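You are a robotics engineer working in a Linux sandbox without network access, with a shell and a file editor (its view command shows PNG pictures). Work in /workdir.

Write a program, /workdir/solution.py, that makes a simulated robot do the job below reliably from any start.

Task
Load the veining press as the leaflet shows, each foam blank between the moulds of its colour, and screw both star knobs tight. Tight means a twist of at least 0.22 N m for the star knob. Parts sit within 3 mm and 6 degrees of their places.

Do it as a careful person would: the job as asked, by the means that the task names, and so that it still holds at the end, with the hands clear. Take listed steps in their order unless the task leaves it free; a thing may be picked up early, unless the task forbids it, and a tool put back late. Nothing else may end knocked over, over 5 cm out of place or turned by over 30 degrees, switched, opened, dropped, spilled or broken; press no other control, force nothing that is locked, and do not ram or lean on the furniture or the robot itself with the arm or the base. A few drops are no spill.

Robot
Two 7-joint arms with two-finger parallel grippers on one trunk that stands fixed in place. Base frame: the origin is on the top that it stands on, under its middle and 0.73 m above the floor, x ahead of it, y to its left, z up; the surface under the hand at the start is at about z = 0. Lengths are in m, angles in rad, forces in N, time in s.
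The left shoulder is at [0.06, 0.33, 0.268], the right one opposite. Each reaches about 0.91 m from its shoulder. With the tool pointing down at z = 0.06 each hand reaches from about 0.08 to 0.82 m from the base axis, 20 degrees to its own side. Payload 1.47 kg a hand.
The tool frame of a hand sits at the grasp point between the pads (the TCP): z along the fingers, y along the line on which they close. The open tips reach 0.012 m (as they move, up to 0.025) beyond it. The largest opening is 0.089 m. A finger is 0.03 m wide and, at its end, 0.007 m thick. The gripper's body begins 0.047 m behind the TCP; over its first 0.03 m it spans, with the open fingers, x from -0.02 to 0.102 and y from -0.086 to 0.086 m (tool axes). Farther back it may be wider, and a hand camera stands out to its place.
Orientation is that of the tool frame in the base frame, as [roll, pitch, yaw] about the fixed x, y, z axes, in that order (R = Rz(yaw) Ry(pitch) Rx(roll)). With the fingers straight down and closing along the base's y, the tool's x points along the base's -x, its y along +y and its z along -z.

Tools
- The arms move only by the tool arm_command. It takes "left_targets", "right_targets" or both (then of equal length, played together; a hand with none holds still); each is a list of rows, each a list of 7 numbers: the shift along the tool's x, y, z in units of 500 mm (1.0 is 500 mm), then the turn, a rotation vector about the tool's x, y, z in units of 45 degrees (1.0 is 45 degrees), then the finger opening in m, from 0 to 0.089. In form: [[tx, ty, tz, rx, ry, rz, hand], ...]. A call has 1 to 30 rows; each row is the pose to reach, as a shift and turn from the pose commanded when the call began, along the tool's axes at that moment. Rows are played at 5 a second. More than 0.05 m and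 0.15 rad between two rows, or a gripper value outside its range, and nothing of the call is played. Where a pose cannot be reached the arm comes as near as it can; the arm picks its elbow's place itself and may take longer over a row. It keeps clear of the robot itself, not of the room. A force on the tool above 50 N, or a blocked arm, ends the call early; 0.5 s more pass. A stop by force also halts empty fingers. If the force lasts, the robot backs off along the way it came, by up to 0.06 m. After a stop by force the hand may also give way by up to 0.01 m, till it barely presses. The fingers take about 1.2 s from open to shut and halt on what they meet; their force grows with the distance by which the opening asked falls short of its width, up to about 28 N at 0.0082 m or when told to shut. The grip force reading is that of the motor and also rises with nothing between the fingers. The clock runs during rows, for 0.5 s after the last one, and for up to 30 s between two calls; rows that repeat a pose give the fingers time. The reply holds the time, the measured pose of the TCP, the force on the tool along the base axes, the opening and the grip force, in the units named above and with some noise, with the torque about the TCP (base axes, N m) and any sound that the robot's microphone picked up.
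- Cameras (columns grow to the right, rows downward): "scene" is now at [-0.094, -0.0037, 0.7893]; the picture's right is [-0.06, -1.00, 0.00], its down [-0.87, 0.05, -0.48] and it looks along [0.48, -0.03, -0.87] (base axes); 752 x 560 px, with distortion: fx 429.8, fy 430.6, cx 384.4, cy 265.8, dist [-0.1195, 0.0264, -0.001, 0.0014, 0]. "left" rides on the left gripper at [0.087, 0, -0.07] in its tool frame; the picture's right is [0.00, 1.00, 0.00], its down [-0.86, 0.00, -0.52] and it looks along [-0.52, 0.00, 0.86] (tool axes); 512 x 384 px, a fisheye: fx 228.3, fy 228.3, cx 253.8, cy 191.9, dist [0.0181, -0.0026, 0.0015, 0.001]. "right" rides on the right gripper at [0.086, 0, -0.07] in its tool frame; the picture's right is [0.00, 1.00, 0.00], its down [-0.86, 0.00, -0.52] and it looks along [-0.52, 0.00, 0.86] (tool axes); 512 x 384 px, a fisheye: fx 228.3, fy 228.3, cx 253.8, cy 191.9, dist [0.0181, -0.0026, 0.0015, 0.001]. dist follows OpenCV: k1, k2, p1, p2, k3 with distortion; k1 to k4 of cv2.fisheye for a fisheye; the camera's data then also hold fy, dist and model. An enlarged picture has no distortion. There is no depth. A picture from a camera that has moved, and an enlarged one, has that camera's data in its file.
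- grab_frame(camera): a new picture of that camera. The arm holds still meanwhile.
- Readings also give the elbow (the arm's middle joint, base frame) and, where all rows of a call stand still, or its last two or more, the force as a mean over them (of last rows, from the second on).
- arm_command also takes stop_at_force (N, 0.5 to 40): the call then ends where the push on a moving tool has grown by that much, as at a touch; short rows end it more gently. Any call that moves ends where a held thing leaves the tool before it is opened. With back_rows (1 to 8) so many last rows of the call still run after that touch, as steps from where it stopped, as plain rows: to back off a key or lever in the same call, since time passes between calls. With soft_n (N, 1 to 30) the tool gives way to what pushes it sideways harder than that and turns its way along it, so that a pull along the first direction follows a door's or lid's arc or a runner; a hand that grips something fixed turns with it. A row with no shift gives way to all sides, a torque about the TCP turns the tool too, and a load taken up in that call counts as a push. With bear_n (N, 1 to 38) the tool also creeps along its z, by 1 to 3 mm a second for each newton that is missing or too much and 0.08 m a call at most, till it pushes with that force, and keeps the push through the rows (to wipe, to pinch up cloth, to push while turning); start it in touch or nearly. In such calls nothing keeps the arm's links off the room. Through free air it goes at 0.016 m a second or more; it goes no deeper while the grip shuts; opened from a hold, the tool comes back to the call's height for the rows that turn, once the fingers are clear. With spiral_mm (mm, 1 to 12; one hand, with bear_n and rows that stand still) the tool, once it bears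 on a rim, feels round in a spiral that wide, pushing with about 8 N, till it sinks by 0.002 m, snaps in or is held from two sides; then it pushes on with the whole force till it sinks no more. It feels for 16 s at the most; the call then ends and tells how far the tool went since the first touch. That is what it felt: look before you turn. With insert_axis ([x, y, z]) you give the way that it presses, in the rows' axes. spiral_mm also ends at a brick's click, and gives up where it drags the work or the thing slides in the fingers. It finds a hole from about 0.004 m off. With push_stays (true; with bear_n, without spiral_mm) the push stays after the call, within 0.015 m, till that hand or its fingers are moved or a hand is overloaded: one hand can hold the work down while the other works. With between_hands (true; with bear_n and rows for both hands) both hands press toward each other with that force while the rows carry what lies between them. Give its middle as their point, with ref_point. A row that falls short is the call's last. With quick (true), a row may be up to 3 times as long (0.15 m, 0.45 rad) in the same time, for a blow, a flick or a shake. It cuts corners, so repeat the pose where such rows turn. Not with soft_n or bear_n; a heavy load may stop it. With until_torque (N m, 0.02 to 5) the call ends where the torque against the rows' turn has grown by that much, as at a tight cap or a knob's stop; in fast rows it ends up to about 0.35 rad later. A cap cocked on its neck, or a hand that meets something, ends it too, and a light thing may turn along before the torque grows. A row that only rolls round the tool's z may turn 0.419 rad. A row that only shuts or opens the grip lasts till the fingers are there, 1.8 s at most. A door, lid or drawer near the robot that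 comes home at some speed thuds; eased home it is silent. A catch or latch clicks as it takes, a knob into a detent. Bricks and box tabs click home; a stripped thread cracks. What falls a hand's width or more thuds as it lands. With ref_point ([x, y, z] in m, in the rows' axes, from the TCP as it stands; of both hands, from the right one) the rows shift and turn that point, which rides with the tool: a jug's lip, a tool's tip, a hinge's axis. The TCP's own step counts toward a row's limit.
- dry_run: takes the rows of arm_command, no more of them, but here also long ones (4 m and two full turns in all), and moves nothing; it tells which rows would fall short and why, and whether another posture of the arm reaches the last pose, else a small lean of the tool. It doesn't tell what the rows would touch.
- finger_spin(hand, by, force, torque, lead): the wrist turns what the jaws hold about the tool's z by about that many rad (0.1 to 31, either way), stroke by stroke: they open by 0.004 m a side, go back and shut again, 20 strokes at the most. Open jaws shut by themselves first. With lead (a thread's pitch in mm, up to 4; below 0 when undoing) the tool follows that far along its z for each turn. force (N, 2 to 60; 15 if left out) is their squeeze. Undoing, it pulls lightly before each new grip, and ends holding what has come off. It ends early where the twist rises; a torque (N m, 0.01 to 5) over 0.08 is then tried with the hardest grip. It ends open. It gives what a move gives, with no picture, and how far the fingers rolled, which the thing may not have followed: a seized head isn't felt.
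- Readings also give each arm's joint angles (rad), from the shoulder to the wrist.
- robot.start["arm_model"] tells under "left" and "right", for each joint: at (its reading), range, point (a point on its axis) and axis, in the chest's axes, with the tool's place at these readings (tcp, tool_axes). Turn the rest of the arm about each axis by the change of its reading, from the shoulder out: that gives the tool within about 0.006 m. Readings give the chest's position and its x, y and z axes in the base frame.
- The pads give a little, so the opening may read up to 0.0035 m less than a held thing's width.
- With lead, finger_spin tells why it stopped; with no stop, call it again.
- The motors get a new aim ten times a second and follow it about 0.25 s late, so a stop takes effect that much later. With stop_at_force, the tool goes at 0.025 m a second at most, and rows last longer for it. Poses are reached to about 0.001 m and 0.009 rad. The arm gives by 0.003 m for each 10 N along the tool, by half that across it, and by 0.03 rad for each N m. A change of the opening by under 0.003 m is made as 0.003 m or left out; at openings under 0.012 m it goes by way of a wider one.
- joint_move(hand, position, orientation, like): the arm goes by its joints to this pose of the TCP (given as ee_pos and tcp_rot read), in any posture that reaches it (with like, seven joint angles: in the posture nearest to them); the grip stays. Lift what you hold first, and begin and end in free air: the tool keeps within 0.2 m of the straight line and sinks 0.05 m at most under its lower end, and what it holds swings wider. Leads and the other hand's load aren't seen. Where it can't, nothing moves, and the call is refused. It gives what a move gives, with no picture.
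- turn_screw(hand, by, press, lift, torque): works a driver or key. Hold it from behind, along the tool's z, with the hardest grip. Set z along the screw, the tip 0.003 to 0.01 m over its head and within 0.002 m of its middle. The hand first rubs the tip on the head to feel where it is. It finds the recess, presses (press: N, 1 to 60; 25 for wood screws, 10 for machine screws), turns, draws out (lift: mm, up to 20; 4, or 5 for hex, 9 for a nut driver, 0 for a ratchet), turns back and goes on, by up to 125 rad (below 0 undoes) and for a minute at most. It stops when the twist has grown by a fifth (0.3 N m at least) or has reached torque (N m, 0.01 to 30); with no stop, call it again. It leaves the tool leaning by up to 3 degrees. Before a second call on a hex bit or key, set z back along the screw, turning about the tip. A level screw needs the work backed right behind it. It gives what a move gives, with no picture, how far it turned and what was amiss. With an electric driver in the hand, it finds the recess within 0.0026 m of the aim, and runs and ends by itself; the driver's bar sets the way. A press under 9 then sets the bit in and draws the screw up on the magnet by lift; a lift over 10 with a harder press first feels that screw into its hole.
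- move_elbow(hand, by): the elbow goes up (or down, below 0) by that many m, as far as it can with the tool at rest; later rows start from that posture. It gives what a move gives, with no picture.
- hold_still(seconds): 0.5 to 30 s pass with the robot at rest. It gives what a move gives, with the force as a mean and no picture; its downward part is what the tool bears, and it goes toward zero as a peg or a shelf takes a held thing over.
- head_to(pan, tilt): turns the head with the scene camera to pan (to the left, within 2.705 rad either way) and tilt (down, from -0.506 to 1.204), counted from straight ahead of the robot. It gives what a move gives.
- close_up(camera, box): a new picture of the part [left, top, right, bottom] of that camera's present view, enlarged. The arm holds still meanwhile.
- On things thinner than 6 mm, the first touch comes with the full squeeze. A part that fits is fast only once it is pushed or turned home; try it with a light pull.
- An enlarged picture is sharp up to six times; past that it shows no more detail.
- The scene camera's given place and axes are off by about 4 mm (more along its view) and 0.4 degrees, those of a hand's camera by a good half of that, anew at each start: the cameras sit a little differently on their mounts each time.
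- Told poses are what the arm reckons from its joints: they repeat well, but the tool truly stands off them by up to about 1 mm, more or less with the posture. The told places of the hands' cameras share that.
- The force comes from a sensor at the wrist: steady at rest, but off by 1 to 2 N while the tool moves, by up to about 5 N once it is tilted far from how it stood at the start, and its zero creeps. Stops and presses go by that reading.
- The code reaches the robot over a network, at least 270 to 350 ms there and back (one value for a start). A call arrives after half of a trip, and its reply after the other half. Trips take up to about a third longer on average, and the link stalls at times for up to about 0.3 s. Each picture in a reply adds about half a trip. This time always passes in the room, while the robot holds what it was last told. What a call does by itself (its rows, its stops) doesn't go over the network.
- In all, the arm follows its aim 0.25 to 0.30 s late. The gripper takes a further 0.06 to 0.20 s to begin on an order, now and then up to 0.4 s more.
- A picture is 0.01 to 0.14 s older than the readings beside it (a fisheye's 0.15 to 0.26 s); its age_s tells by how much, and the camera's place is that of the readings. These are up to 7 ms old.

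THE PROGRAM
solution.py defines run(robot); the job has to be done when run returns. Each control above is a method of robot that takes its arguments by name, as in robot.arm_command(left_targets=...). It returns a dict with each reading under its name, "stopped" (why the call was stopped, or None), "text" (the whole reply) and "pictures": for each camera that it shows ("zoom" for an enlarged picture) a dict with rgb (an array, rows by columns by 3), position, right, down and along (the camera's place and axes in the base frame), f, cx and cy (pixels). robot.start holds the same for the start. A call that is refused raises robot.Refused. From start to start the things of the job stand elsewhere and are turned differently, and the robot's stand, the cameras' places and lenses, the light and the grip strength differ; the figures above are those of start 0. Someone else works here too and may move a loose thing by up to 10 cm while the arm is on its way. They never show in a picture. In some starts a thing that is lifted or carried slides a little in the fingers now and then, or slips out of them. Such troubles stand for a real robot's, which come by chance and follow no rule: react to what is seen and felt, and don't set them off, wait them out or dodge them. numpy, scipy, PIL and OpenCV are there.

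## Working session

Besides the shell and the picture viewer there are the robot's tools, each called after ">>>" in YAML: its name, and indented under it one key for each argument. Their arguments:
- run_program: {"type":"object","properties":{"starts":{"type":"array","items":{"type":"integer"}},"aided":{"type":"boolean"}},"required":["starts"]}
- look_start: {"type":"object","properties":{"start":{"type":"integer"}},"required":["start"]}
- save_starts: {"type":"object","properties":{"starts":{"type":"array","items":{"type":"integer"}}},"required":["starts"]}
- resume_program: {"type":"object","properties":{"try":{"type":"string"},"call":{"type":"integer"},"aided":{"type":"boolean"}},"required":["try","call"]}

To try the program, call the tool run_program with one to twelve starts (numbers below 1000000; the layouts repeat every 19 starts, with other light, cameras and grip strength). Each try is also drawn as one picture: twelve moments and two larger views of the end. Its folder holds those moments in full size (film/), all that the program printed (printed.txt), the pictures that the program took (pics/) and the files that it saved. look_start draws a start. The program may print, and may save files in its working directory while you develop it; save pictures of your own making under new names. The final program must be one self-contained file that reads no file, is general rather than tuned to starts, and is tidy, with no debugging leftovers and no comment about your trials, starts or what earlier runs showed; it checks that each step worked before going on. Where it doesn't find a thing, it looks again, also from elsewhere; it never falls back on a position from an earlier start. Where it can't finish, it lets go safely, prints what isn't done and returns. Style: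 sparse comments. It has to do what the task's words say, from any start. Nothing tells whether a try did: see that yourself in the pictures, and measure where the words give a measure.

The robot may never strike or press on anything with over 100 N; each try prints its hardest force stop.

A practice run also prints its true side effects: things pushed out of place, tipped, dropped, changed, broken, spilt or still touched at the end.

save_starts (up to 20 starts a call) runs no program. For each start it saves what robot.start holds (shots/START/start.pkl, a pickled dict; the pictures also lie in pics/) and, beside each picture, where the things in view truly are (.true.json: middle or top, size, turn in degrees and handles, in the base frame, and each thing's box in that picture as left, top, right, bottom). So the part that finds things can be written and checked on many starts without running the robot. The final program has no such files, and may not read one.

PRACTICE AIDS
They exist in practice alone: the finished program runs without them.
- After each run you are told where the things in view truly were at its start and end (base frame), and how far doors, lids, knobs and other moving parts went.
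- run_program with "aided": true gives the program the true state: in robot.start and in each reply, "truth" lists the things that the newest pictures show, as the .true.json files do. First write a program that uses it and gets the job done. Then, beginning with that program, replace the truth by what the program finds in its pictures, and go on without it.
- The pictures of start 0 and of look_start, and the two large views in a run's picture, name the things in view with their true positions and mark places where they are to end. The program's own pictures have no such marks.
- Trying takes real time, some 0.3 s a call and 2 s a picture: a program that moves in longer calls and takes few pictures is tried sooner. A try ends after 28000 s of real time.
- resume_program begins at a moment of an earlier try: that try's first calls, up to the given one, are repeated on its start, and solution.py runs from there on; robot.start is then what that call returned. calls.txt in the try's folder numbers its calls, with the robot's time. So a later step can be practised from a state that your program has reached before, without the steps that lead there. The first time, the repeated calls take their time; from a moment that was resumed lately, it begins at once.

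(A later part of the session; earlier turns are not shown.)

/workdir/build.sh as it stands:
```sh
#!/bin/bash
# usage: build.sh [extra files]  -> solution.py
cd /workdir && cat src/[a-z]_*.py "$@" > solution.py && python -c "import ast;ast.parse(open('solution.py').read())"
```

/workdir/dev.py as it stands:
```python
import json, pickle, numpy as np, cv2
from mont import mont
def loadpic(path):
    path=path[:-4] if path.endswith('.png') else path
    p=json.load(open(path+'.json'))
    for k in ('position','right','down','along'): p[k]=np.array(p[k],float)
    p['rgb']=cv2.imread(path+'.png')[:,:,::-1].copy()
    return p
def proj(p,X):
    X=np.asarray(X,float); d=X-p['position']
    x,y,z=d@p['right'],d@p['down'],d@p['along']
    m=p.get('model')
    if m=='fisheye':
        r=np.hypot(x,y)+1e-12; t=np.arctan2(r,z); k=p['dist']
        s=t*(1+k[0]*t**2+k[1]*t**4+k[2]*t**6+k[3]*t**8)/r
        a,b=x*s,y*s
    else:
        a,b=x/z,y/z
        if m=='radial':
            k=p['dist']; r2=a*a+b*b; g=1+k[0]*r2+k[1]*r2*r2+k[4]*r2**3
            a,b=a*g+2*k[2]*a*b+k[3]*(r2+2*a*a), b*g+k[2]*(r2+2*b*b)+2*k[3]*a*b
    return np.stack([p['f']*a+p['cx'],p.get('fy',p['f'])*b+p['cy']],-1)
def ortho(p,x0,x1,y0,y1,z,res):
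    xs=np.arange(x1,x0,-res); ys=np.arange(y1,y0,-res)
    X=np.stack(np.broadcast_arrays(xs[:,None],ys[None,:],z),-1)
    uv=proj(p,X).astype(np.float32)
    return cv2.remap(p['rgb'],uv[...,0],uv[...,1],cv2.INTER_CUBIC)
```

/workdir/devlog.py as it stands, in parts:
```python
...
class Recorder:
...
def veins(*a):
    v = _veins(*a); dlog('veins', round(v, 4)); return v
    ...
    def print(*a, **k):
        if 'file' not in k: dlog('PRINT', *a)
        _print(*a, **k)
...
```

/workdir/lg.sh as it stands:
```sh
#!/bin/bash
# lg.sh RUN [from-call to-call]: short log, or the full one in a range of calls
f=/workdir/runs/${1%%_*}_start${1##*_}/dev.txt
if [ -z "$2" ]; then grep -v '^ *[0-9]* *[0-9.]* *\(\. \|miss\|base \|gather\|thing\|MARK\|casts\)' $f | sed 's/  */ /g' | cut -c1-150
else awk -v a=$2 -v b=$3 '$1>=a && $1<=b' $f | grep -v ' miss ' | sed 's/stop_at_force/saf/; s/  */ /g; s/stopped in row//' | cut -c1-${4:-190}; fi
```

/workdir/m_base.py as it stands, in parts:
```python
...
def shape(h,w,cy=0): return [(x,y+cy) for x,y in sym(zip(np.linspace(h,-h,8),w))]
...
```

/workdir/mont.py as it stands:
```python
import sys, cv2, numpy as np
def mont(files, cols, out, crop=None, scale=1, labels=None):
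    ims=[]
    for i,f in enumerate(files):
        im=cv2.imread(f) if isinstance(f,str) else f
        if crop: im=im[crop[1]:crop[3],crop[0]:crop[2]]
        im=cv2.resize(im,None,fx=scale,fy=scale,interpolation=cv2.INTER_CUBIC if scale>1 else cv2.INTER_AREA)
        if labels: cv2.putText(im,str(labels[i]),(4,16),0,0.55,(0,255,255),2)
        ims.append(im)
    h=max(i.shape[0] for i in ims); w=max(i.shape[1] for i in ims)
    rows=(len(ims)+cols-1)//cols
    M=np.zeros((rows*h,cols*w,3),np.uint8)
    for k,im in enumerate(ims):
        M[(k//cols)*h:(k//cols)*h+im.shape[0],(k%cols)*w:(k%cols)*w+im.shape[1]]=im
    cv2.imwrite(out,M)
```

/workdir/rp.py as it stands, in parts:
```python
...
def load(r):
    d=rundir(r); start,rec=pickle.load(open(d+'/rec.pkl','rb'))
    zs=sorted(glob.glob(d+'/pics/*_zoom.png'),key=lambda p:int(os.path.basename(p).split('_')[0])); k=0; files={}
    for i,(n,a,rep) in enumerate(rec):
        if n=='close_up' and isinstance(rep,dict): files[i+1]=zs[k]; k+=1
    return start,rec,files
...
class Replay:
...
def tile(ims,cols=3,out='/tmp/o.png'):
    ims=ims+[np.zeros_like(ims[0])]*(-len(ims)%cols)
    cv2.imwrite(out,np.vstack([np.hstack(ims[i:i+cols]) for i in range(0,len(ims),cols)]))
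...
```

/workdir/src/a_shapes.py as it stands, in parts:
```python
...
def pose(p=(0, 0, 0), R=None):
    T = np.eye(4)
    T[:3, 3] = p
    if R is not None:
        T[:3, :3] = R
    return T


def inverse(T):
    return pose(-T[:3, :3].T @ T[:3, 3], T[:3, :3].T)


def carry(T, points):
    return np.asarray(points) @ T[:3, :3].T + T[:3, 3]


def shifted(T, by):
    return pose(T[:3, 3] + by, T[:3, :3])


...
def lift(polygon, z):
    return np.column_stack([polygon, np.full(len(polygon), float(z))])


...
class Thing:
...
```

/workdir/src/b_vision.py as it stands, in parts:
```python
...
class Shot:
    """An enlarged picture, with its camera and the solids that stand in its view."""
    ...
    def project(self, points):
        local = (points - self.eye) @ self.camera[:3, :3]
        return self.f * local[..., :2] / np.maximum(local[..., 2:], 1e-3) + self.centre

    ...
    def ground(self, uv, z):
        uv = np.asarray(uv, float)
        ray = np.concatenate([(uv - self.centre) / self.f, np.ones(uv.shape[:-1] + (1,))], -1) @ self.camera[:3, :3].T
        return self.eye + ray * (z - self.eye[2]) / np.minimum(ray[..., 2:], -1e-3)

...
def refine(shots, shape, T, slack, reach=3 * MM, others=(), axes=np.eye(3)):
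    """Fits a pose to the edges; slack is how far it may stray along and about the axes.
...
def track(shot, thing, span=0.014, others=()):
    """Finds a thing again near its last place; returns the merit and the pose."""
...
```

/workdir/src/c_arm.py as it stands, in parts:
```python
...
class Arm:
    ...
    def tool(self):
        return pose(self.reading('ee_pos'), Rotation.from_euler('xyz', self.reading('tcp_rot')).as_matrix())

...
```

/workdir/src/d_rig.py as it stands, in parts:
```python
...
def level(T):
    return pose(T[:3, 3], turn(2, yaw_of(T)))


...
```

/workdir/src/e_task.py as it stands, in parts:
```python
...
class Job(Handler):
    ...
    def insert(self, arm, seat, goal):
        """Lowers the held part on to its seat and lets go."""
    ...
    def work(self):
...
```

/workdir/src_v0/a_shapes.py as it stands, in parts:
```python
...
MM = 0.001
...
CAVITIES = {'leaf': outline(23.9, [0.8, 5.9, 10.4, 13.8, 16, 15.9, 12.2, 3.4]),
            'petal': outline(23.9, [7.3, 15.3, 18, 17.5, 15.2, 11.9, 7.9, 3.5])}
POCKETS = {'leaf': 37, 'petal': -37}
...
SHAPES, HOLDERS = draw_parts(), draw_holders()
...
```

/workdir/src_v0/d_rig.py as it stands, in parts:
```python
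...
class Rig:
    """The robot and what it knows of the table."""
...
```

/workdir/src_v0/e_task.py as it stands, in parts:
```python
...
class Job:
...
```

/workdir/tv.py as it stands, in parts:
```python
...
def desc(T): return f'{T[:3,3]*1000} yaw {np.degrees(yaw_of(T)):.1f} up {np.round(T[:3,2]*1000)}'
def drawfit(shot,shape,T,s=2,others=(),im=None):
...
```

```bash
            arm.move(shifted(T, -(lowest + 0.003) * UP), guard=4, gently=0.008)
            arm.move(shifted(arm.aim, 0.0011 * UP))
        elif not blocked:
            arm.move(T, guard=5, gently=0.004)
        if arm.tool[2, 3] > T[2, 3] + 0.003:
            raise Trouble(f'the fingers met something over the {name}')
        arm.grip(width - (0.0045 if 'blank' in name else 0.012))
        if abs(arm.width - width) > 0.003 or arm.reading('finger_force') < 3:
            arm.grip(plan.opening)
            raise Trouble(f'the fingers missed the {name}')
        rig.loose.remove(thing)
        arm.held, arm.held_width = Thing(thing.shape, inverse(arm.tool) @ thing.T), arm.width
        self.rise(arm)
        self.failed.pop()
        return plan

    def measure_hold(self, arm):
        """Measures how the part lies in the fingers."""
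        held, tool = arm.held, arm.tool
        shape, before = held.shape, tool @ held.T
        if shape.radius > 0.1:
            shots = [arm.look(carry(before, (0, y * MM, 0.012)), 0.045) for y in STUDS]
        else:
            shots = [arm.look(carry(before, shape.middle), shape.radius + 0.01)]
        arm.check_hold()
        axes, best = tool[:3, :3], (0, None)
        slides = itertools.product((0, -0.005, 0.005), (0, 0.004, 0.008), (0, -0.2, 0.2))
        for x, z, pitch in sorted(slides, key=np.count_nonzero):
            guess = tool @ pose((x, 0, z + 0.02), turn(1, pitch)) @ pose((0, 0, -0.02)) @ held.T
            T, found, share = refine(shots, shape, guess, [0.004, 0.0015, 0.004, 0.01, 0.12, 0.03], 3 * MM, axes=axes)
            best = max(best, (found * (share > 0.1), T), key=lambda b: b[0])
            if best[0] > 0.85:
                break
        found, T = best
        if found < 0.55:
            raise Trouble(f'the {shape.name} does not show in the fingers')
        tilt = np.cross(T[:3, 2], before[:3, 2])
        if norm(tilt) < 0.04 and shape.radius < 0.1:
            guess = lying(shape, carry(T, shape.middle), spin(tilt) @ T[:3, :3])
            T = refine(shots, shape, guess, [0.004, 0.0015, 0.002, 0.002, 0.004, 0.03], 1.5 * MM, axes=axes)[0]
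        held.T = inverse(tool) @ T
        return found

    def release(self, arm):
        thing, arm.held = Thing(arm.held.shape, arm.tool @ arm.held.T), None
        self.rig.last_seen[thing.shape.name] = thing.middle
        arm.grip(arm.held_width + 0.007)
        self.rise(arm)
        return thing

    def spots(self, shape, near, but=None):
        """A few free and level places for a part, near a point."""
        rig, solids, options = self.rig, self.rig.obstacles(but), []
        long = shape.radius > 0.1
        radius, spine = (0.03, np.outer(np.arange(-4, 5) * 0.026, (0, 1, 0))) if long else (shape.radius, np.zeros((1, 3)))
        for x, y in itertools.product(np.arange(0.15, rig.board.T[0, 3] + 0.14, 0.02), np.arange(-0.42, 0.45, 0.02)):
            point = np.array([x, y + rig.board.T[1, 3], 0.008])
            gap = clearance(point + spine, solids, 0.1 + radius) - radius
            rim = lift(circle(radius, n=4), 0)
            grounds = {rig.ground(point + p) for p in np.concatenate([spine[0] + rim, spine[-1] + rim])}
            cramped = max(0.0, 0.27 - math.hypot(x - SHOULDER[0], abs(point[1]) - SHOULDER[1])) + max(0.0, 0.22 - x)
            if gap > 0.012 and len(grounds) == 1:
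                options.append((gap - 0.08 * norm(point - near) - 0.6 * cramped, point * (1, 1, 0) + grounds.pop() * UP))
        chosen = []
        for _, point in sorted(options, key=lambda option: -option[0]):
            if len(chosen) < 3 and all(norm(point - other) > 0.09 for other in chosen):
                chosen.append(point)
        return chosen

    def resting(self, shape, near, but=None):
        """Lists of poses for a part at free places: first upright, then otherwise."""
        yaws = np.arange(0, 2 * math.pi, math.pi if shape.radius > 0.1 else math.pi / 6)
        spots = self.spots(shape, near, but)

        def rank(R):
            return round(abs(R[2, 2]) if shape.flip else R[2, 2])

        for _, turns in itertools.groupby(shape.rests if spots else (), rank):
            yield [lying(shape, spot + standing(shape, R) * UP, turn(2, yaw) @ R)
                   for R in turns for spot in spots for yaw in yaws]

    def lay_down(self, arm, goal):
        T = goal @ inverse(arm.held.T)
        arm.travel(self.above(arm, T), arm.posture(T)[0])
        with suppress(Trouble):
            self.measure_hold(arm)
        if not arm.held:
            raise Trouble('a part slipped out')
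        T = goal @ inverse(arm.held.T)
        arm.move(self.above(arm, T, HOVER - 0.015))
        arm.move(shifted(T, -0.004 * UP), guard=4, gently=0.01)
        self.rig.enter(self.release(arm))

    def put_aside(self, arm):
        """Lays down what the hand holds, at a free place."""
        for goals in self.resting(arm.held.shape, arm.tool[:3, 3]):
            goal = self.landing(arm, inverse(arm.held.T), arm.held_width, goals, STEEPEST, self.rig.obstacles(), {})[1]
            if goal is not None:
                return self.lay_down(arm, goal)
        raise Trouble(f'there is no place for the {arm.held.shape.name}')

    def shift(self, thing):
        """Moves a part to a free place, as near to upright as one grasp allows; returns whether it could."""
        for goals in self.resting(thing.shape, thing.middle, thing):
            plan = self.plan(thing, goals, self.rig.arms.values(), STEEPEST)
            if plan:
                plan = self.pick(plan)
                self.lay_down(plan.arm, plan.goal)
                return True
        return False

    def free(self, thing):
        """Makes a part easier to take: moves it or, if it is hemmed in, a neighbour."""
        points = carry(thing.T, thing.shape.points)
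        gaps = {t: clearance(points, t.shadows(), 0.06) for t in self.rig.loose if t is not thing}
        if not any(self.shift(t) for t in [thing] + sorted((t for t in gaps if gaps[t] < 0.06), key=gaps.get)):
            self.rig.forget(thing)
            raise Trouble(f'the {thing.shape.name} cannot be taken')


# ---------------------------------------------------------------- the job

STUD_TOP = 0.079
PITCH = 0.00125
STROKE = 4 * math.pi / 3


class Seat:
    """A place in the press: its pose on the base, and the height at which a part enters it."""

    def __init__(self, name, y, z, mouth, on=None):
        self.name, self.shape, self.on = name, SHAPES[name], on
        self.T, self.mouth = pose((0, y * MM, z * MM)), mouth * MM
        self.on_stud = self.mouth >= STUD_TOP - MM


def leaflet():
    lower = {kind: Seat(f'lower {kind} mould', y, 12, 17) for kind, y in POCKETS.items()}
    return [*lower.values(),
            *(Seat(f'{kind} blank', y, 23, 30, lower[kind]) for kind, y in POCKETS.items()),
            *(Seat(f'upper {kind} mould', y, 25, 30, lower[kind]) for kind, y in POCKETS.items()),
            *(Seat('sleeve', y, 12, 79) for y in STUDS), Seat('bar', 0, 44, 79),
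            *(Seat('washer', y, 56, 79) for y in STUDS), *(Seat('knob', y, 69, 79) for y in STUDS)]


class Job(Handler):
    def __init__(self, robot):
        super().__init__(robot)
        self.seats, self.tight = leaflet(), set()

    def seat_pose(self, seat):
        """Where the part is to lie, in the base's frame."""
        if seat.on:
            return self.rig.seated[seat.on].T @ inverse(seat.on.T) @ seat.T
        return seat.T

    def aim_at(self, arm, seat):
        """The tool pose that puts the held part on its seat."""
        goal = nearest_variant(seat.shape, self.rig.base.T @ self.seat_pose(seat), arm.tool @ arm.held.T)
        return goal @ inverse(arm.held.T)

    def measure_mould(self, seat, shots):
        """Measures the lower mould that a blank or an upper mould goes into."""
        rig, mould = self.rig, self.rig.seated[seat.on]
        T, found, share = refine(shots, mould.shape, rig.base.T @ mould.T, [0.002, 0.002, 3e-4, 0.002, 0.002, 0.03],
                                 2 * MM, rig.base.solids())
        if found > 0.75 and share > 0.5:
            mould.T = level(inverse(rig.base.T) @ T)

    def insert(self, arm, seat, goal):
        """Lowers the held part on to its seat and lets go."""
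        rig = self.rig
        aside = np.array([-0.06 if seat.name == 'bar' else 0, 0, 0])
        T = goal @ inverse(arm.held.T)
        arm.travel(shifted(self.above(arm, T), aside), arm.posture(T)[0])
        depth = seat.mouth - seat.T[2, 3]
        for attempt in range(6):
            self.measure_hold(arm)
            mouth = carry(rig.base.T, seat.T[:3, 3] * (1, 1, 0) + seat.mouth * UP)
            shots = rig.measure_base(arm, mouth - 0.02 * UP * seat.on_stud if seat.name != 'bar' else None)
            if seat.on:
                self.measure_mould(seat, shots[1:])
            T = self.aim_at(arm, seat)
            arm.move(shifted(T, (arm.aim[2, 3] - T[2, 3]) * UP))
            if attempt == 0 and not seat.on_stud:
                arm.move(shifted(T, (depth + 0.018) * UP), guard=6)
                continue
            if 'blank' in seat.name:
                arm.move(self.above(arm, T, mouth[2] + 0.0012), guard=4, gently=0.004)
                break
            entered = depth - 0.0045 if seat.on_stud else 0.002
            arm.move(shifted(T, (depth - 0.006 if seat.on_stud else -0.0015) * UP), guard=4, gently=0.011)
            if arm.tool[2, 3] - T[2, 3] > entered and attempt >= 2:
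                arm.play([arm.row(arm.aim)] * 3, arm.aim, bear_n=8, spiral_mm=3)
                arm.aim = arm.tool
                arm.check_hold()
                T = shifted(arm.aim, (T[2, 3] - arm.aim[2, 3]) * UP)
            if arm.tool[2, 3] - T[2, 3] < entered:
                if seat.on_stud:
                    arm.move(shifted(T, -(0.004 if seat.name == 'knob' else 0.001) * UP), guard=5, gently=0.006)
                break
            arm.move(shifted(arm.aim, (T[2, 3] + depth + 0.022 - arm.aim[2, 3]) * UP))
            if seat.name == 'bar':
                arm.move(shifted(arm.aim, aside))
        else:
            raise Trouble(f'the {seat.name} does not go in')
        self.release(arm)

    def view_seat(self, arm, seat):
        """The pose, on the base, of the part on a seat; None where none shows there."""
        rig, shape = self.rig, seat.shape
        known = rig.seated.get(seat)
        expected = rig.seated[seat] = known or Thing(shape, self.seat_pose(seat))
        try:
            middle = carry(rig.base.T, expected.middle)
            shot = rig.measure_base(arm, middle if shape.radius < 0.1 else None, shape.radius + 0.015)[-1]
        finally:
            del rig.seated[seat]
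            others = rig.blockers()
            rig.seated.update({seat: known} if known else {})
        want = rig.base.T @ expected.T
        if seat.on:
            others = [s for s in others if s.corners[:, 2].max() > want[2, 3] + 0.012]
        if 'blank' in seat.name:
            cavity = CAVITIES[seat.name.split()[0]]
            others.append(Mouth(carry(want, np.concatenate([lift(cavity, 6.5), lift(cavity, 7.5)]) * MM)))
            if veins(shot, carry(want, lift(0.5 * cavity, 0) * MM)) > 0.02:
                return None
        guesses = [want]
        if seat.name == 'knob':
            guesses = [want @ pose((0, 0, z), turn(2, k * math.pi / 18)) for k in range(6) for z in (0, -0.004, 0.004)]
        T, found, share = max((refine([shot], shape, G, [0.003, 0.003, 0.004, 0.05, 0.05, 0.1], 3 * MM, others)
                               for G in guesses), key=lambda r: r[1])
        if found > 0.65 and share > 0.3 and colour_miss(shot, shape, T) < 0.3:
            return inverse(rig.base.T) @ T

    def check_seat(self, arm, seat, views=(None, 1.6, -2.6)):
        """Looks whether the seat holds its part as it should, and enters it in the list if so."""
        rig, want = self.rig, self.seat_pose(seat)
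        for turned in views:
            if turned is not None:
                rig.view_from(arm, carry(rig.base.T, want[:3, 3]), 0.17, turned)
            T = self.view_seat(arm, seat)
            if T is not None:
                error = inverse(want) @ T
                straight = error[2, 2] > 0.996 and (abs(yaw_of(error)) < 0.08 or seat.shape.period < 1.1)
                if straight and norm(error[:2, 3]) < 0.0025 and abs(error[2, 3]) < 0.003:
                    rig.seated[seat] = Thing(seat.shape, level(T))
                    return True
        return False

    def find(self, seat):
        """Accounts for a missing part, which may lie on this seat."""
        rig = self.rig
        place = carry(rig.base.T, seat.T[:3, 3])
        if norm((rig.last_seen.get(seat.name, place + 1) - place)[:2]) < 0.03:
            if self.check_seat(rig.nearer_arm(place), seat, (0,)):
                return
        rig.recover(seat.name)
        there = [t for t in rig.loose if t.shape is seat.shape and norm(t.T[:3, 3] - place) < 0.006]
        if there or rig.missing(seat.name) > 0:
            rig.loose = [t for t in rig.loose if t not in there]
            if self.check_seat(rig.nearer_arm(place), seat, (0, 1.6)):
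                return
            rig.loose += there
        if rig.missing(seat.name) > 0:
            lids = [t for t in rig.loose if t.shape.size[0] > 1.2 * seat.shape.size[0] and t.middle[2] > 0.017]
            if not any(self.shift(t) for t in sorted(lids, key=lambda t: -t.shape.radius)):
                raise Trouble(f'the {seat.name} is nowhere to be seen')

    def fill(self, seat):
        """Takes one step toward having the part on its seat."""
        rig = self.rig
        things = [t for t in rig.loose if t.shape is seat.shape]
        if not things or (rig.missing(seat.name) > 0 and seat.name in rig.last_seen):
            return self.find(seat)
        raised = shifted(rig.base.T @ self.seat_pose(seat), (0.01 if 'blank' in seat.name else 0.002) * UP)
        plans = [self.plan(t, variants(seat.shape, raised), rig.arms.values(), 0.55) for t in things]
        if not any(plans):
            return self.free(things[0])
        plan = self.pick(min(filter(None, plans), key=lambda p: p.cost))
        self.insert(plan.arm, seat, plan.goal)
        if not self.check_seat(plan.arm, seat):
            raise Trouble(f'the {seat.name} does not sit right')
        del rig.last_seen[seat.name]

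    def reach_knob(self, arm, seat):
        """Brings the open fingers round a knob, with the wrist turned back for a stroke."""
        rig, knob = self.rig, self.rig.seated[seat]
        rig.park(arm.other)
        holds = [Grasp((0, 0, 7), turn(2, (k + 0.5) * math.pi / 3) @ DOWN, 34.5, 0).T for k in range(6)]
        postures = [arm.posture(rig.base.T @ knob.T @ hold, centred=True) for hold in holds]
        (joints, cost), hold = min(zip(postures, holds), key=lambda option: option[0][1])
        if joints is None:
            raise Trouble('a knob is out of reach')
        hold = hold @ pose(R=turn(2, -STROKE / 2))
        arm.travel(self.above(arm, rig.base.T @ knob.T @ hold), joints - np.eye(7)[6] * arm.side * STROKE / 2)
        arm.grip(0.05)
        T = self.view_seat(arm, seat)
        if T is None:
            raise Trouble('a knob does not show on its stud')
        knob.T = nearest_variant(knob.shape, level(T), knob.T)
        T = rig.base.T @ knob.T @ hold
        arm.move(self.above(arm, T, HOVER - 0.005))
        if arm.move(T, guard=5):
            raise Trouble('the fingers met something over a knob')

    def screw(self, seat):
        arm = self.rig.arms['left']
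        self.reach_knob(arm, seat)
        arm.grip(0.02)
        for stroke in range(24):
            start = arm.aim
            stopped = arm.roll(STROKE, 0.4 if stroke < 7 else 0.2, 0.0012, until_torque=0.08)
            if stopped:
                break
            arm.roll(-STROKE, 0.4, PITCH * STROKE / 2 / math.pi - 0.0012, [0.05], [0.05, 0.02])
        self.rig.call('hold_still', seconds=1)
        arm.grip(0.05)
        self.rise(arm)
        self.rig.seated[seat].T[2, 3] = 0.061
        self.tight.add(seat)

    def regroup(self, trouble):
        """Gets both hands empty and clear after a step has failed."""
        rig = self.rig
        for arm in rig.arms.values():
            arm.aim = arm.tool
            if not arm.held and arm.reading('finger_force') > 2:
                arm.grip(arm.width + 0.012)
            self.rise(arm)
            if arm.held:
                self.put_aside(arm)
        if isinstance(trouble, Moved):
            rig.find_base(rig.overview())

    def persist(self, what, step, done, tries=12):
        trouble = None
        for _ in range(tries):
            try:
                if trouble:
                    self.regroup(trouble)
                    trouble = None
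                if not done():
                    step()
                if done():
                    return
            except Trouble as caught:
                print(f'{what}: {caught}')
                trouble = trouble if isinstance(trouble, Moved) else caught
        raise Trouble(what)

    def work(self):
        rig = self.rig
        if not rig.base:
            rig.survey()
        for seat in self.seats:
            self.persist(f'placing the {seat.name}', lambda: self.fill(seat), lambda: seat in rig.seated)
        for seat in self.seats[-2:]:
            self.persist('screwing a knob', lambda: self.screw(seat), lambda: seat in self.tight, 2)
        for arm in rig.arms.values():
            rig.park(arm)


def run(robot):
    try:
        Job(robot).work()
    except Trouble as trouble:
        print('Not done:', trouble)
E
sed -i 's/^import itertools$/import functools\nimport itertools/; s/^from contextlib import suppress$/from collections import namedtuple\nfrom contextlib import suppress/' src/a_shapes.py
python - <<'E'
s=open('/workdir/src/c_arm.py').read()
s=s.replace("""        self.opening = float(np.clip(opening, 0, WIDEST))
        self.play([self.row(self.aim)], self.aim)
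""","""        opening = float(np.clip(opening, 0, WIDEST))
        if abs(opening - self.opening) > 0.001:
            self.opening = opening
            self.play([self.row(self.aim)], self.aim)
""")
s=s.replace("def hand_points(opening):","@functools.lru_cache(64)\ndef hand_points(opening):")
open('/workdir/src/c_arm.py','w').write(s)
s=open('/workdir/devlog.py').read()
s=s.replace("[s for st in job.steps for s in st]","job.seats").replace("[s for stp in job.steps for s in stp]","job.seats")
s=s.replace("wrapm(Job, 'pick'","wrapm(Handler, 'pick'").replace("wrapm(Job, 'measure_hold'","wrapm(Handler, 'measure_hold'")
s=s.replace("""wrapm(Job, 'check_seat', lambda s, r, arm, seat, *a: dlog('SEAT', seat.name, *( (r[0], round(r[1], 2), dsc(r[2])) if isinstance(r, tuple) else (r,))))
""","""wrapm(Job, 'view_seat', lambda s, r, arm, seat: dlog('SEAT', seat.name, None if r is None else dsc(inverse(s.seat_pose(seat)) @ r)))
wrapm(Handler, 'shift', lambda s, r, t: dlog('SHIFT', t.shape.name, r))
wrapm(Rig, 'scrutinize', lambda s, r, shot, shape, *a: dlog('scrutinize', shape.name, round(r[0], 2), r[1] is not None and dsc(r[1])))
_veins = veins
def veins(*a):
    v = _veins(*a); dlog('veins', round(v, 4)); return v
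""")
s=s.replace("'cost', round(p.cost, 2),","'cost', round(p.cost, 2), 'lean', round(lean(p.thing.T @ p.grasp.T), 2),")
s=s.replace("np.median(abs(r.fun)).round(2)","np.percentile(abs(r.fun), (50, 90))")
open('/workdir/devlog.py','w').write(s)
s=open('/workdir/t4.py').read()
s=s.replace("    for step in leaflet():\n        for seat in step:","    for step in [job.seats]:\n        for seat in step:").replace("goals,rig.arms.values())","goals,rig.arms.values(),.55)").replace("{p.cost:.1f}'","{p.cost:.1f}'+'*'*(lean(p.thing.T@p.grasp.T)>.1)")
open('/workdir/t4.py','w').write(s)
E
python t4.py 1 2 8 15
```

```text
1 l1.7 l0.2 l2.3 l1.9 r1.4 l0.1 r0.2 l2.0 l0.4 r1.1 r2.1 r0.0 r1.5 5
2 r2.7 l0.3 l2.5 l2.1 r1.3 l0.0 r2.9 l6.0* r0.1 r1.2 l3.9 r0.2 r2.8 14
8 l3.0 l0.2 l4.9 petal blank NONE l2.7 l0.1 r0.0 r0.2 l0.2 r1.1 r1.9 r0.0 l1.7 4
15 l1.3 l0.5 r2.9 l2.6 r1.4 l0.1 r0.4 l2.0 r0.1 r1.2 r1.5 r0.0 r0.8 3
```

```bash
cd /workdir && cat > /tmp/d3.py <<'E'
import sys; sys.path.insert(0,'/workdir')
from rp import *
for r in ('007_1','008_1'):
    st,rec,files=load(r)
    for c,k in ((55,'leaf'),(78,'petal'),(95,'leaf'),(118,'petal'),(101,'leaf'),(124,'petal')):
        sh=Shot(loadpic(files[c])); m=SHAPES[f'lower {k} mould']
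        me,T=track(sh,Thing(m,pose((.334,POCKETS[k]*MM,.018))))
        print(r,c,k,round(me,2),round(veins(sh,carry(T,lift(.5*CAVITIES[k],11)*MM)),4))
E
python /tmp/d3.py; ./build.sh devlog.py
```

```text
007_1 55 leaf 0.87 0.1349
007_1 78 petal 0.99 0.1638
007_1 95 leaf 0.0 -0.0012
007_1 118 petal 0.0 -0.0491
007_1 101 leaf 0.0 0.0016
007_1 124 petal 0.94 -0.0011
008_1 55 leaf 0.85 0.1397
008_1 78 petal 0.99 0.1656
008_1 95 leaf 0.0 -0.0042
008_1 118 petal 0.0 -0.018
008_1 101 leaf 0.0 0.001
008_1 124 petal 0.89 -0.0009
```

```bash
cd /workdir && sed -i 's/\* MM)) > 0.02:/* MM)) > 0.04:/' src/e_task.py && ./build.sh devlog.py
```

```text
(no output)
```

>>> run_program:
  starts: [1,3,7,13]

```text
start 1: the program ran to its end; ended at 780 s after 435 calls; force stops 0; side effects: none; picture: runs/009_start1/film.png
truly, at the start (base frame, m): lower leaf mould middle [0.289, 0.355, 0.015], turned -90.0 degrees; leaf blank middle [0.289, 0.19, 0.017], turned -90.0 degrees; upper leaf mould middle [0.275, 0.281, 0.016], turned -13.0 degrees; stop sleeve middle [0.248, -0.288, 0.022], turned -133.0 degrees; thick washer middle [0.289, -0.255, 0.017], turned -90.0 degrees; lower petal mould middle [0.389, 0.355, 0.015], turned -90.0 degrees; petal blank middle [0.389, 0.19, 0.017], turned -90.0 degrees; upper petal mould middle [0.389, 0.27, 0.016], turned -90.0 degrees; stop sleeve middle [0.472, -0.138, 0.022], turned 176.0 degrees; thick washer middle [0.389, -0.255, 0.017], turned -90.0 degrees; press bar middle [0.479, 0.0, 0.022], turned -90.0 degrees; star knob middle [0.289, -0.34, 0.016], turned -90.0 degrees; star knob middle [0.389, -0.34, 0.016], turned -90.0 degrees; press leaflet middle [0.639, 0.0, 0.133], turned -90.0 degrees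; press project board middle [0.374, 0.0, 0.009], turned -90.0 degrees; press base middle [0.334, 0.0, 0.046], turned -90.0 degrees
truly, at the end (base frame, m): lower leaf mould middle [0.334, 0.038, 0.027], turned -90.0 degrees; leaf blank middle [0.335, 0.038, 0.03], turned -90.0 degrees; upper leaf mould middle [0.334, 0.039, 0.041], turned -90.0 degrees; stop sleeve middle [0.334, -0.095, 0.034], turned 169.0 degrees; thick washer middle [0.334, -0.095, 0.065], turned -121.0 degrees; lower petal mould middle [0.333, -0.038, 0.027], turned -90.0 degrees; petal blank middle [0.333, -0.039, 0.03], turned -90.0 degrees; upper petal mould middle [0.334, -0.038, 0.041], turned -90.0 degrees; stop sleeve middle [0.334, 0.095, 0.034], turned -8.0 degrees; thick washer middle [0.334, 0.095, 0.065], turned -8.0 degrees; press bar middle [0.334, 0.0, 0.056], turned -91.0 degrees; star knob middle [0.289, -0.341, 0.016], turned -90.0 degrees; star knob middle [0.389, -0.347, 0.016], turned -90.0 degrees; press project board middle [0.374, 0.0, 0.009], turned -90.0 degrees; press base middle [0.334, 0.0, 0.046], turned -90.0 degrees; press leaflet middle [0.639, 0.0, 0.133], turned -90.0 degrees
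placing the lower petal mould: the lower petal mould slipped out
placing the washer: the washer cannot be taken as planned
placing the washer: the washer cannot be taken as planned
placing the washer: the fingers missed the knob
placing the washer: the fingers missed the knob
placing the knob: the fingers missed the knob
placing the knob: the fingers missed the knob
placing the knob: the fingers missed the knob
placing the knob: the fingers missed the knob
placing the knob: the fingers missed the knob
placing the knob: the fingers missed the knob
placing the knob: the fingers missed the knob
placing the knob: the fingers missed the knob
placing the knob: the fingers missed the knob
placing the knob: the fingers missed the knob
placing the knob: the fingers missed the knob
placing the knob: the fingers missed the knob
Not done: placing the knob
calls 435 time 779.9 cpu 54

start 3: the program ran to its end; ended at 900 s after 496 calls; force stops 0; side effects: none; picture: runs/009_start3/film.png
truly, at the start (base frame, m): lower leaf mould middle [0.289, 0.255, 0.015], turned -90.0 degrees; leaf blank middle [0.289, 0.09, 0.017], turned -90.0 degrees; upper leaf mould middle [0.289, 0.17, 0.016], turned -90.0 degrees; stop sleeve middle [0.488, -0.292, 0.022], turned 18.0 degrees; thick washer middle [0.289, -0.355, 0.017], turned -90.0 degrees; lower petal mould middle [0.379, 0.268, 0.015], turned 14.0 degrees; petal blank middle [0.389, 0.09, 0.017], turned -90.0 degrees; upper petal mould middle [0.371, 0.151, 0.016], turned -4.0 degrees; stop sleeve middle [0.485, -0.414, 0.022], turned -170.0 degrees; thick washer middle [0.389, -0.355, 0.017], turned -90.0 degrees; press bar middle [0.459, -0.022, 0.022], turned -91.0 degrees; star knob middle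 [0.289, -0.44, 0.016], turned -90.0 degrees; star knob middle [0.389, -0.44, 0.016], turned -90.0 degrees; press leaflet middle [0.639, -0.1, 0.133], turned -90.0 degrees; press project board middle [0.374, -0.1, 0.009], turned -90.0 degrees; press base middle [0.334, -0.1, 0.046], turned -90.0 degrees
truly, at the end (base frame, m): lower leaf mould middle [0.332, -0.065, 0.027], turned -90.0 degrees; leaf blank middle [0.331, -0.065, 0.03], turned -91.0 degrees; upper leaf mould middle [0.333, -0.065, 0.04], turned -90.0 degrees; stop sleeve middle [0.331, -0.006, 0.034], turned -16.0 degrees; thick washer middle [0.334, -0.196, 0.065], turned -148.0 degrees; lower petal mould middle [0.334, -0.139, 0.027], turned -89.0 degrees; petal blank middle [0.335, -0.139, 0.03], turned -90.0 degrees; upper petal mould middle [0.334, -0.139, 0.04], turned -90.0 degrees; stop sleeve middle [0.334, -0.196, 0.034], turned 86.0 degrees; thick washer middle [0.332, -0.006, 0.065], turned 82.0 degrees; press bar middle [0.334, -0.101, 0.056], turned -89.0 degrees; star knob middle [0.287, -0.44, 0.016], turned -90.0 degrees; star knob middle [0.383, -0.442, 0.016], turned -90.0 degrees; press project board middle [0.374, -0.1, 0.009], turned -90.0 degrees; press base middle [0.333, -0.101, 0.046], turned -89.0 degrees; press leaflet middle [0.639, -0.1, 0.133], turned -90.0 degrees
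placing the sleeve: the sleeve slipped out
placing the sleeve: the sleeve slipped out
placing the washer: the washer cannot be taken as planned
placing the washer: the fingers missed the knob
placing the washer: the washer cannot be taken as planned
placing the washer: the fingers missed the knob
placing the washer: the washer cannot be taken as planned
placing the washer: the fingers missed the knob
placing the knob: the fingers missed the knob
placing the knob: the fingers missed the knob
placing the knob: the fingers missed the knob
placing the knob: the fingers missed the knob
placing the knob: the fingers missed the knob
placing the knob: the fingers missed the knob
placing the knob: the fingers missed the knob
placing the knob: the fingers missed the knob
placing the knob: the fingers missed the knob
placing the knob: the fingers missed the knob
placing the knob: the fingers missed the knob
placing the knob: the fingers missed the knob
Not done: placing the knob
calls 496 time 900.2 cpu 76

start 7: the program ran to its end; ended at 643 s after 392 calls; force stops 1, the hardest at 50 N; side effects: none; picture: runs/009_start7/film.png
truly, at the start (base frame, m): lower leaf mould middle [0.289, 0.355, 0.015], turned -90.0 degrees; leaf blank middle [0.289, 0.19, 0.017], turned -90.0 degrees; upper leaf mould middle [0.271, 0.265, 0.016], turned 167.0 degrees; stop sleeve middle [0.256, -0.413, 0.016], turned 107.0 degrees; thick washer middle [0.289, -0.255, 0.017], turned -90.0 degrees; lower petal mould middle [0.389, 0.355, 0.015], turned -90.0 degrees; petal blank middle [0.389, 0.19, 0.017], turned -90.0 degrees; upper petal mould middle [0.403, 0.267, 0.016], turned -63.0 degrees; stop sleeve middle [0.438, -0.148, 0.022], turned 172.0 degrees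; thick washer middle [0.389, -0.255, 0.017], turned -90.0 degrees; press bar middle [0.479, 0.0, 0.022], turned -90.0 degrees; star knob middle [0.289, -0.34, 0.016], turned -90.0 degrees; star knob middle [0.389, -0.34, 0.016], turned -90.0 degrees; press base middle [0.334, 0.0, 0.046], turned -90.0 degrees; press project board middle [0.374, 0.0, 0.009], turned -90.0 degrees; press leaflet middle [0.639, 0.0, 0.133], turned -90.0 degrees
truly, at the end (base frame, m): lower leaf mould middle [0.334, 0.038, 0.027], turned -90.0 degrees; leaf blank middle [0.334, 0.037, 0.03], turned -90.0 degrees; upper leaf mould middle [0.334, 0.037, 0.041], turned -90.0 degrees; stop sleeve middle [0.334, -0.095, 0.034], turned 175.0 degrees; thick washer middle [0.333, -0.094, 0.065], turned 163.0 degrees; lower petal mould middle [0.334, -0.038, 0.027], turned -90.0 degrees; petal blank middle [0.334, -0.037, 0.03], turned -89.0 degrees; upper petal mould middle [0.334, -0.038, 0.041], turned -90.0 degrees; stop sleeve middle [0.333, 0.095, 0.034], turned -140.0 degrees; thick washer middle [0.333, 0.095, 0.065], turned 82.0 degrees; press bar middle [0.334, 0.001, 0.056], turned -90.0 degrees; star knob middle [0.288, -0.339, 0.016], turned -90.0 degrees; star knob middle [0.389, -0.34, 0.016], turned -90.0 degrees; press base middle [0.333, 0.0, 0.046], turned -90.0 degrees; press project board middle [0.374, 0.0, 0.009], turned -90.0 degrees; press leaflet middle [0.639, 0.0, 0.133], turned -90.0 degrees
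placing the washer: the washer cannot be taken as planned
placing the washer: the washer cannot be taken as planned
placing the washer: the fingers missed the knob
placing the washer: the washer does not sit right
placing the washer: the washer cannot be taken as planned
placing the washer: the fingers missed the knob
placing the washer: the washer cannot be taken
placing the knob: there is no clear way
placing the knob: there is no clear way
placing the knob: there is no clear way
placing the knob: there is no clear way
placing the knob: there is no clear way
placing the knob: there is no clear way
placing the knob: there is no clear way
placing the knob: there is no clear way
placing the knob: there is no clear way
placing the knob: there is no clear way
placing the knob: there is no clear way
placing the knob: there is no clear way
Not done: placing the knob
calls 392 time 641.6 cpu 90

start 13: the program ran to its end; ended at 860 s after 491 calls; force stops 0; side effects: none; picture: runs/009_start13/film.png
truly, at the start (base frame, m): lower leaf mould middle [0.289, 0.355, 0.015], turned -90.0 degrees; leaf blank middle [0.289, 0.19, 0.017], turned -90.0 degrees; upper leaf mould middle [0.289, 0.27, 0.016], turned -90.0 degrees; stop sleeve middle [0.249, 0.097, 0.022], turned 157.0 degrees; thick washer middle [0.289, -0.255, 0.017], turned -90.0 degrees; lower petal mould middle [0.392, 0.347, 0.015], turned -146.0 degrees; petal blank middle [0.389, 0.19, 0.017], turned -90.0 degrees; upper petal mould middle [0.389, 0.27, 0.016], turned -90.0 degrees; stop sleeve middle [0.405, -0.092, 0.022], turned -153.0 degrees; thick washer middle [0.389, -0.255, 0.017], turned -90.0 degrees; press bar middle [0.479, 0.0, 0.022], turned -90.0 degrees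; star knob middle [0.277, -0.349, 0.016], turned -126.0 degrees; star knob middle [0.389, -0.34, 0.016], turned -90.0 degrees; press base middle [0.334, 0.0, 0.046], turned -90.0 degrees; press project board middle [0.374, 0.0, 0.009], turned -90.0 degrees; press leaflet middle [0.653, -0.013, 0.133], turned -90.0 degrees
truly, at the end (base frame, m): lower leaf mould middle [0.334, 0.038, 0.027], turned -90.0 degrees; leaf blank middle [0.334, 0.038, 0.03], turned -89.0 degrees; upper leaf mould middle [0.334, 0.038, 0.041], turned -90.0 degrees; stop sleeve middle [0.334, 0.095, 0.034], turned -156.0 degrees; thick washer middle [0.334, -0.094, 0.065], turned -8.0 degrees; lower petal mould middle [0.334, -0.037, 0.027], turned -90.0 degrees; petal blank middle [0.334, -0.037, 0.03], turned -89.0 degrees; upper petal mould middle [0.333, -0.037, 0.041], turned -90.0 degrees; stop sleeve middle [0.334, -0.094, 0.034], turned 143.0 degrees; thick washer middle [0.335, 0.095, 0.065], turned 22.0 degrees; press bar middle [0.333, 0.0, 0.056], turned -90.0 degrees; star knob middle [0.277, -0.349, 0.016], turned -127.0 degrees; star knob middle [0.392, -0.338, 0.016], turned -90.0 degrees; press project board middle [0.374, 0.0, 0.009], turned -90.0 degrees; press base middle [0.334, 0.0, 0.046], turned -90.0 degrees; press leaflet middle [0.653, -0.013, 0.133], turned -90.0 degrees
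placing the lower petal mould: the fingers missed the lower petal mould
placing the lower petal mould: the lower petal mould is not where it was
placing the washer: the washer cannot be taken as planned
placing the washer: the washer cannot be taken as planned
placing the washer: the fingers missed the knob
placing the washer: the washer cannot be taken as planned
placing the washer: the fingers missed the knob
placing the washer: the washer cannot be taken as planned
placing the washer: the fingers missed the knob
placing the washer: the washer cannot be taken
placing the washer: the washer cannot be taken as planned
placing the washer: the washer cannot be taken
placing the washer: the washer cannot be taken as planned
placing the washer: the washer cannot be taken
placing the knob: the fingers missed the knob
placing the knob: the fingers missed the knob
placing the knob: the fingers missed the knob
placing the knob: the fingers missed the knob
placing the knob: the fingers missed the knob
placing the knob: the fingers missed the knob
placing the knob: the fingers missed the knob
placing the knob: the fingers missed the knob
placing the knob: the fingers missed the knob
placing the knob: the fingers missed the knob
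placing the knob: the fingers missed the knob
placing the knob: the fingers missed the knob
Not done: placing the knob
calls 491 time 860.3 cpu 69
```

```bash
cd /workdir; grep -B3 -m2 'missed the knob' runs/009_start1/dev.txt | grep -v ' miss ' | sed 's/  */ /g' | cut -c1-170; echo; grep -h 'inspect washer\|inspect knob' runs/009_start{1,13}/dev.txt | sed 's/  */ /g' | head -14 | cut -c1-100; echo; grep -n 'above\|50 N\|blocked' runs/009_start7/dev.txt | sed 's/  */ /g'| cut -c1-250; ./lg.sh 009_7 | tail -32 | head -22; grep -B8 -A8 'missed the lower' runs/009_start13/dev.txt | grep -v ' miss '| sed 's/  */ /g' | cut -c1-170
```

```text
 250 448.3 . arm_c r 1 [ 389.6 -341.1 37.3] q [ 0.07 -0.04 -0.11 2.75 -0.01 0.43 -1.61] F [0.2, 0.1, 1.0] Mz 0.01 w 0.0389 27.2 
 251 449.8 . arm_c r 1 [ 389.6 -341.1 37.2] q [ 0.07 -0.04 -0.11 2.75 -0.01 0.43 -1.61] F [0.2, -0.1, 0.7] Mz 0.01 w 0.0488 0.0 
 251 449.8 PRINT placing the washer: the fingers missed the knob
--
 295 524.9 . arm_c r 1 [ 290.3 -340.8 37.4] q [ 0.18 -0.41 -0.34 3.08 -0.29 0.46 -0.39] F [0.2, 0.0, 1.0] Mz 0.01 w 0.0389 27.8 
 296 526.4 . arm_c r 1 [ 290.3 -340.8 37.4] q [ 0.18 -0.41 -0.34 3.08 -0.29 0.46 -0.39] F [0.2, 0.0, 0.6] Mz 0.01 w 0.0488 0.1 
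 296 526.4 PRINT placing the washer: the fingers missed the knob

 235 417.9 inspect washer True [ 384.44 -253.9 4.75] r[ 17.99 -93.39 -158.39]
 239 425.5 inspect washer True [ 294.5 -255.14 4. ] r[ 153.59 -22.83 2842.69]
 244 434.7 inspect knob True [ 389.84 -341.22 5.99] r[-0. -0. -0.3]
 247 439.4 inspect knob True [ 389.77 -341. 6. ] r[-0. -0. 1.]
 256 457.7 inspect washer True [ 386.28 -253.6 6.01] r[-0. -0. 51.75]
 289 510.8 inspect knob True [ 289.74 -340.71 5.99] r[-0. 0. 1.11]
 292 515.7 inspect knob True [ 289.77 -340.85 6.01] r[-0. 0. 0.1]
 301 532.9 inspect washer True [ 286.11 -253.92 6.01] r[ -0. 0. 2591.4]
 336 584.6 inspect knob True [ 389.98 -340.85 5.99] r[-0. -0. -0.48]
 344 599.8 inspect knob True [ 389.24 -341.87 5.99] r[-0. 0. 1.25]
 352 614.5 inspect knob True [ 389.7 -342.07 6. ] r[-0. -0. 0.79]
 360 634.4 inspect knob True [ 390.49 -343.33 6. ] r[-0. -0. 0.62]
 368 652.8 inspect knob True [ 389.85 -343.93 6.01] r[ 0. 0. -0.32]
 376 668.0 inspect knob True [ 389.08 -344.09 6. ] r[-0. -0. -1.25]

387: 284 480.1 . arm_c r 1 [ 288.9 -250.2 34.8] q [ 0.33 -0.33 0.01 3.05 0.01 0.42 1.87] F [2.5, 0.0, 3.4] Mz 0.01 w 0.0235 28.4 stopped in row 1 (right hand): the force on the tool passed its limit at 50 N (the readings are from after the
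 316 522.8 PRINT placing the washer: the washer cannot be taken as planned
 316 522.8 SHIFT washer False
 321 531.0 inspect knob True [ 387.58 -339.06 5.99] r[-0. 0. 1.43]
 324 536.0 inspect knob True [ 387.89 -338.98 5.99] r[0. 0. 3.52]
 328 546.3 PRINT placing the washer: the fingers missed the knob
 333 553.3 inspect washer True [ 383.67 -254.12 5.99] r[ -0. -0. 2315.02]
 336 557.7 inspect washer True [ 389.3 -250.09 5.99] r[ 0. 0. 2850.91]
 341 570.9 picked washer right cost 1.17 lean 0.0 open 0.038 hold [-0.21 -0.44 25.11] r[2222.44 2216.84 0.46]
 343 574.3 hold 1.0 [ -3.77 -0.16 -18.47] r[ -0.28 -2.8 1573.46]
 349 581.9 hold 0.99 [ -4.75 -0.02 -18.16] r[ -0.2 -2.72 1573.42]
 358 592.5 SEAT washer [-0.12 0.62 -0.08] r[ 3.94 -1.95 -2.56]
 358 592.5 SHIFT washer False
 358 592.5 PRINT placing the washer: the washer cannot be taken
 364 600.9 inspect washer True [330.09 192.6 5.99] r[ 0. -0. 23.34]
 369 613.8 picked washer left cost 1.17 lean 0.0 open 0.038 hold [ 0.95 -0.4 25.51] r[-3137. 3.66 3.15]
 371 616.6 hold 0.99 [ -0.06 -1.18 -26.98] r[ -3.46 -7.21 -3138.68]
 377 623.8 hold 0.99 [ -0.18 -0.81 -26.77] r[ -3.58 -7.19 -3138.15]
 383 630.5 hold 0.99 [ -0.87 -0.8 -26.86] r[ -3.55 -7.19 -3137.68]
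 392 641.6 SEAT washer [-0.71 -0.14 -1.46] r[18.22 -3.92 -1.41]
 392 641.6 PRINT placing the knob: there is no clear way
 392 641.6 PRINT placing the knob: there is no clear way
 392 641.6 PRINT placing the knob: there is no clear way
 54 108.2 gather missing []
 55 108.2 inspect lower petal mould True [391.75 348.78 6.04] r[ -0. 0. -982.44]
 56 110.4 . arm_c l 1 [392.4 347.8 115.3] q [-0.04 -0.28 -0.01 2.68 -0.01 0.74 0.55] F [0.1, 0.1, 0.3] Mz 0.01 w 0.0724 0.1 
 57 115.1 . arm_c l 8 {'stop_at_force': 5} [392.2 347.9 34.9] q [-0.04 -0.02 -0.01 2.74 -0.01 0.43 0.55] F [0.3, 0.1, 0.3] Mz 0.01 w 0.0721 0.1 
 58 116.7 . arm_c l 1 [392.3 347.9 35. ] q [-0.04 -0.02 -0.01 2.74 -0.01 0.43 0.55] F [0.5, 0.0, 0.3] Mz 0.01 w 0.0458 0.0 
 59 118.4 . arm_c l 1 [392.3 347.9 35. ] q [-0.04 -0.02 -0.01 2.74 -0.01 0.43 0.55] F [0.4, 0.1, 0.3] Mz 0.01 w 0.0721 0.1 
 59 118.4 PRINT placing the lower petal mould: the fingers missed the lower petal mould
 59 118.4 MARK regroup 
 60 120.4 . arm_c l 6 [391.5 348.3 129.9] q [-0.04 -0.32 -0.01 2.67 -0.01 0.79 0.55] F [0.4, 0.0, 0.2] Mz 0.01 w 0.0721 0.0 
 60 120.4 MARK fill lower petal mould
 61 125.1 . joint l [391.6 348.8 130. ] q [ 0.15 -0.33 -0.21 2.67 -0.1 0.79 -2.54] F [0.2, 0.0, 0.3] Mz 0.01 w 0.0724 0.0 
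 62 125.1 gather missing []
 63 125.1 scrutinize lower petal mould 0.0 False
 63 125.1 gather (['lower petal mould'],) missing []
```

```bash
cd /workdir && cat > /tmp/d4.py <<'E'
import sys; sys.path.insert(0,'/workdir')
import tv
from rp import *
R=Replay('009_1',296); ims=[]
_i=Rig.inspect
def ins(s,arm,t):
    T0=t.T.copy(); r=_i(s,arm,t)
    if R.n in (235,239,292):
        sh=Shot(R.rec[R.n-1][2]['pictures']['zoom'],arm.tool@arm.correction@inverse(arm.tool))
        print(R.n,desc(T0),'->',desc(t.T),'tool',desc(arm.tool))
        ims.append(drawfit(sh,t.shape,t.T,1))
        if t.shape.name=='washer':
            T=shifted(t.T,sh.ground(sh.project(t.middle),.0165)-t.middle); T=level(T)
            T,f,_=refine([sh],t.shape,T,[.003,.003,1e-4,1e-4,1e-4,.1]); print(f,desc(T)); ims.append(drawfit(sh,t.shape,T,1))
    return r
Rig.inspect=ins
try: Job(R).work()
except (End,Trouble) as e: print(e)
tile(ims)
E
python /tmp/d4.py | grep -v placing
```

```text
235 [ 395.13 -256.72    8.9 ] yaw -2.9 up [  -4.    0. 1000.] -> [ 384.44 -253.9     4.75] yaw -9.1 up [-94. -11. 995.] tool [ 395.2 -257.1  132.9] yaw -3.0 up [    4.     3. -1000.]
1.0 [ 389.51 -254.33   14.01] yaw -9.5 up [   0.    0. 1000.]
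239 [ 283.23 -254.17    7.83] yaw -13.2 up [ 51. -12. 999.] -> [ 294.5  -255.14    4.  ] yaw 163.1 up [103. -31. 994.] tool [ 284.8 -254.6  137.3] yaw 167.0 up [ -49.   15. -999.]
0.9748110831234257 [ 289.75 -254.14   14.01] yaw 163.3 up [  -0.    0. 1000.]
292 [ 289.74 -340.71    5.99] yaw 0.1 up [   0.    0. 1000.] -> [ 289.77 -340.85    6.01] yaw 0.0 up [   0.    0. 1000.] tool [ 289.2 -340.8  134.7] yaw 30.0 up [    0.    -4. -1000.]
```

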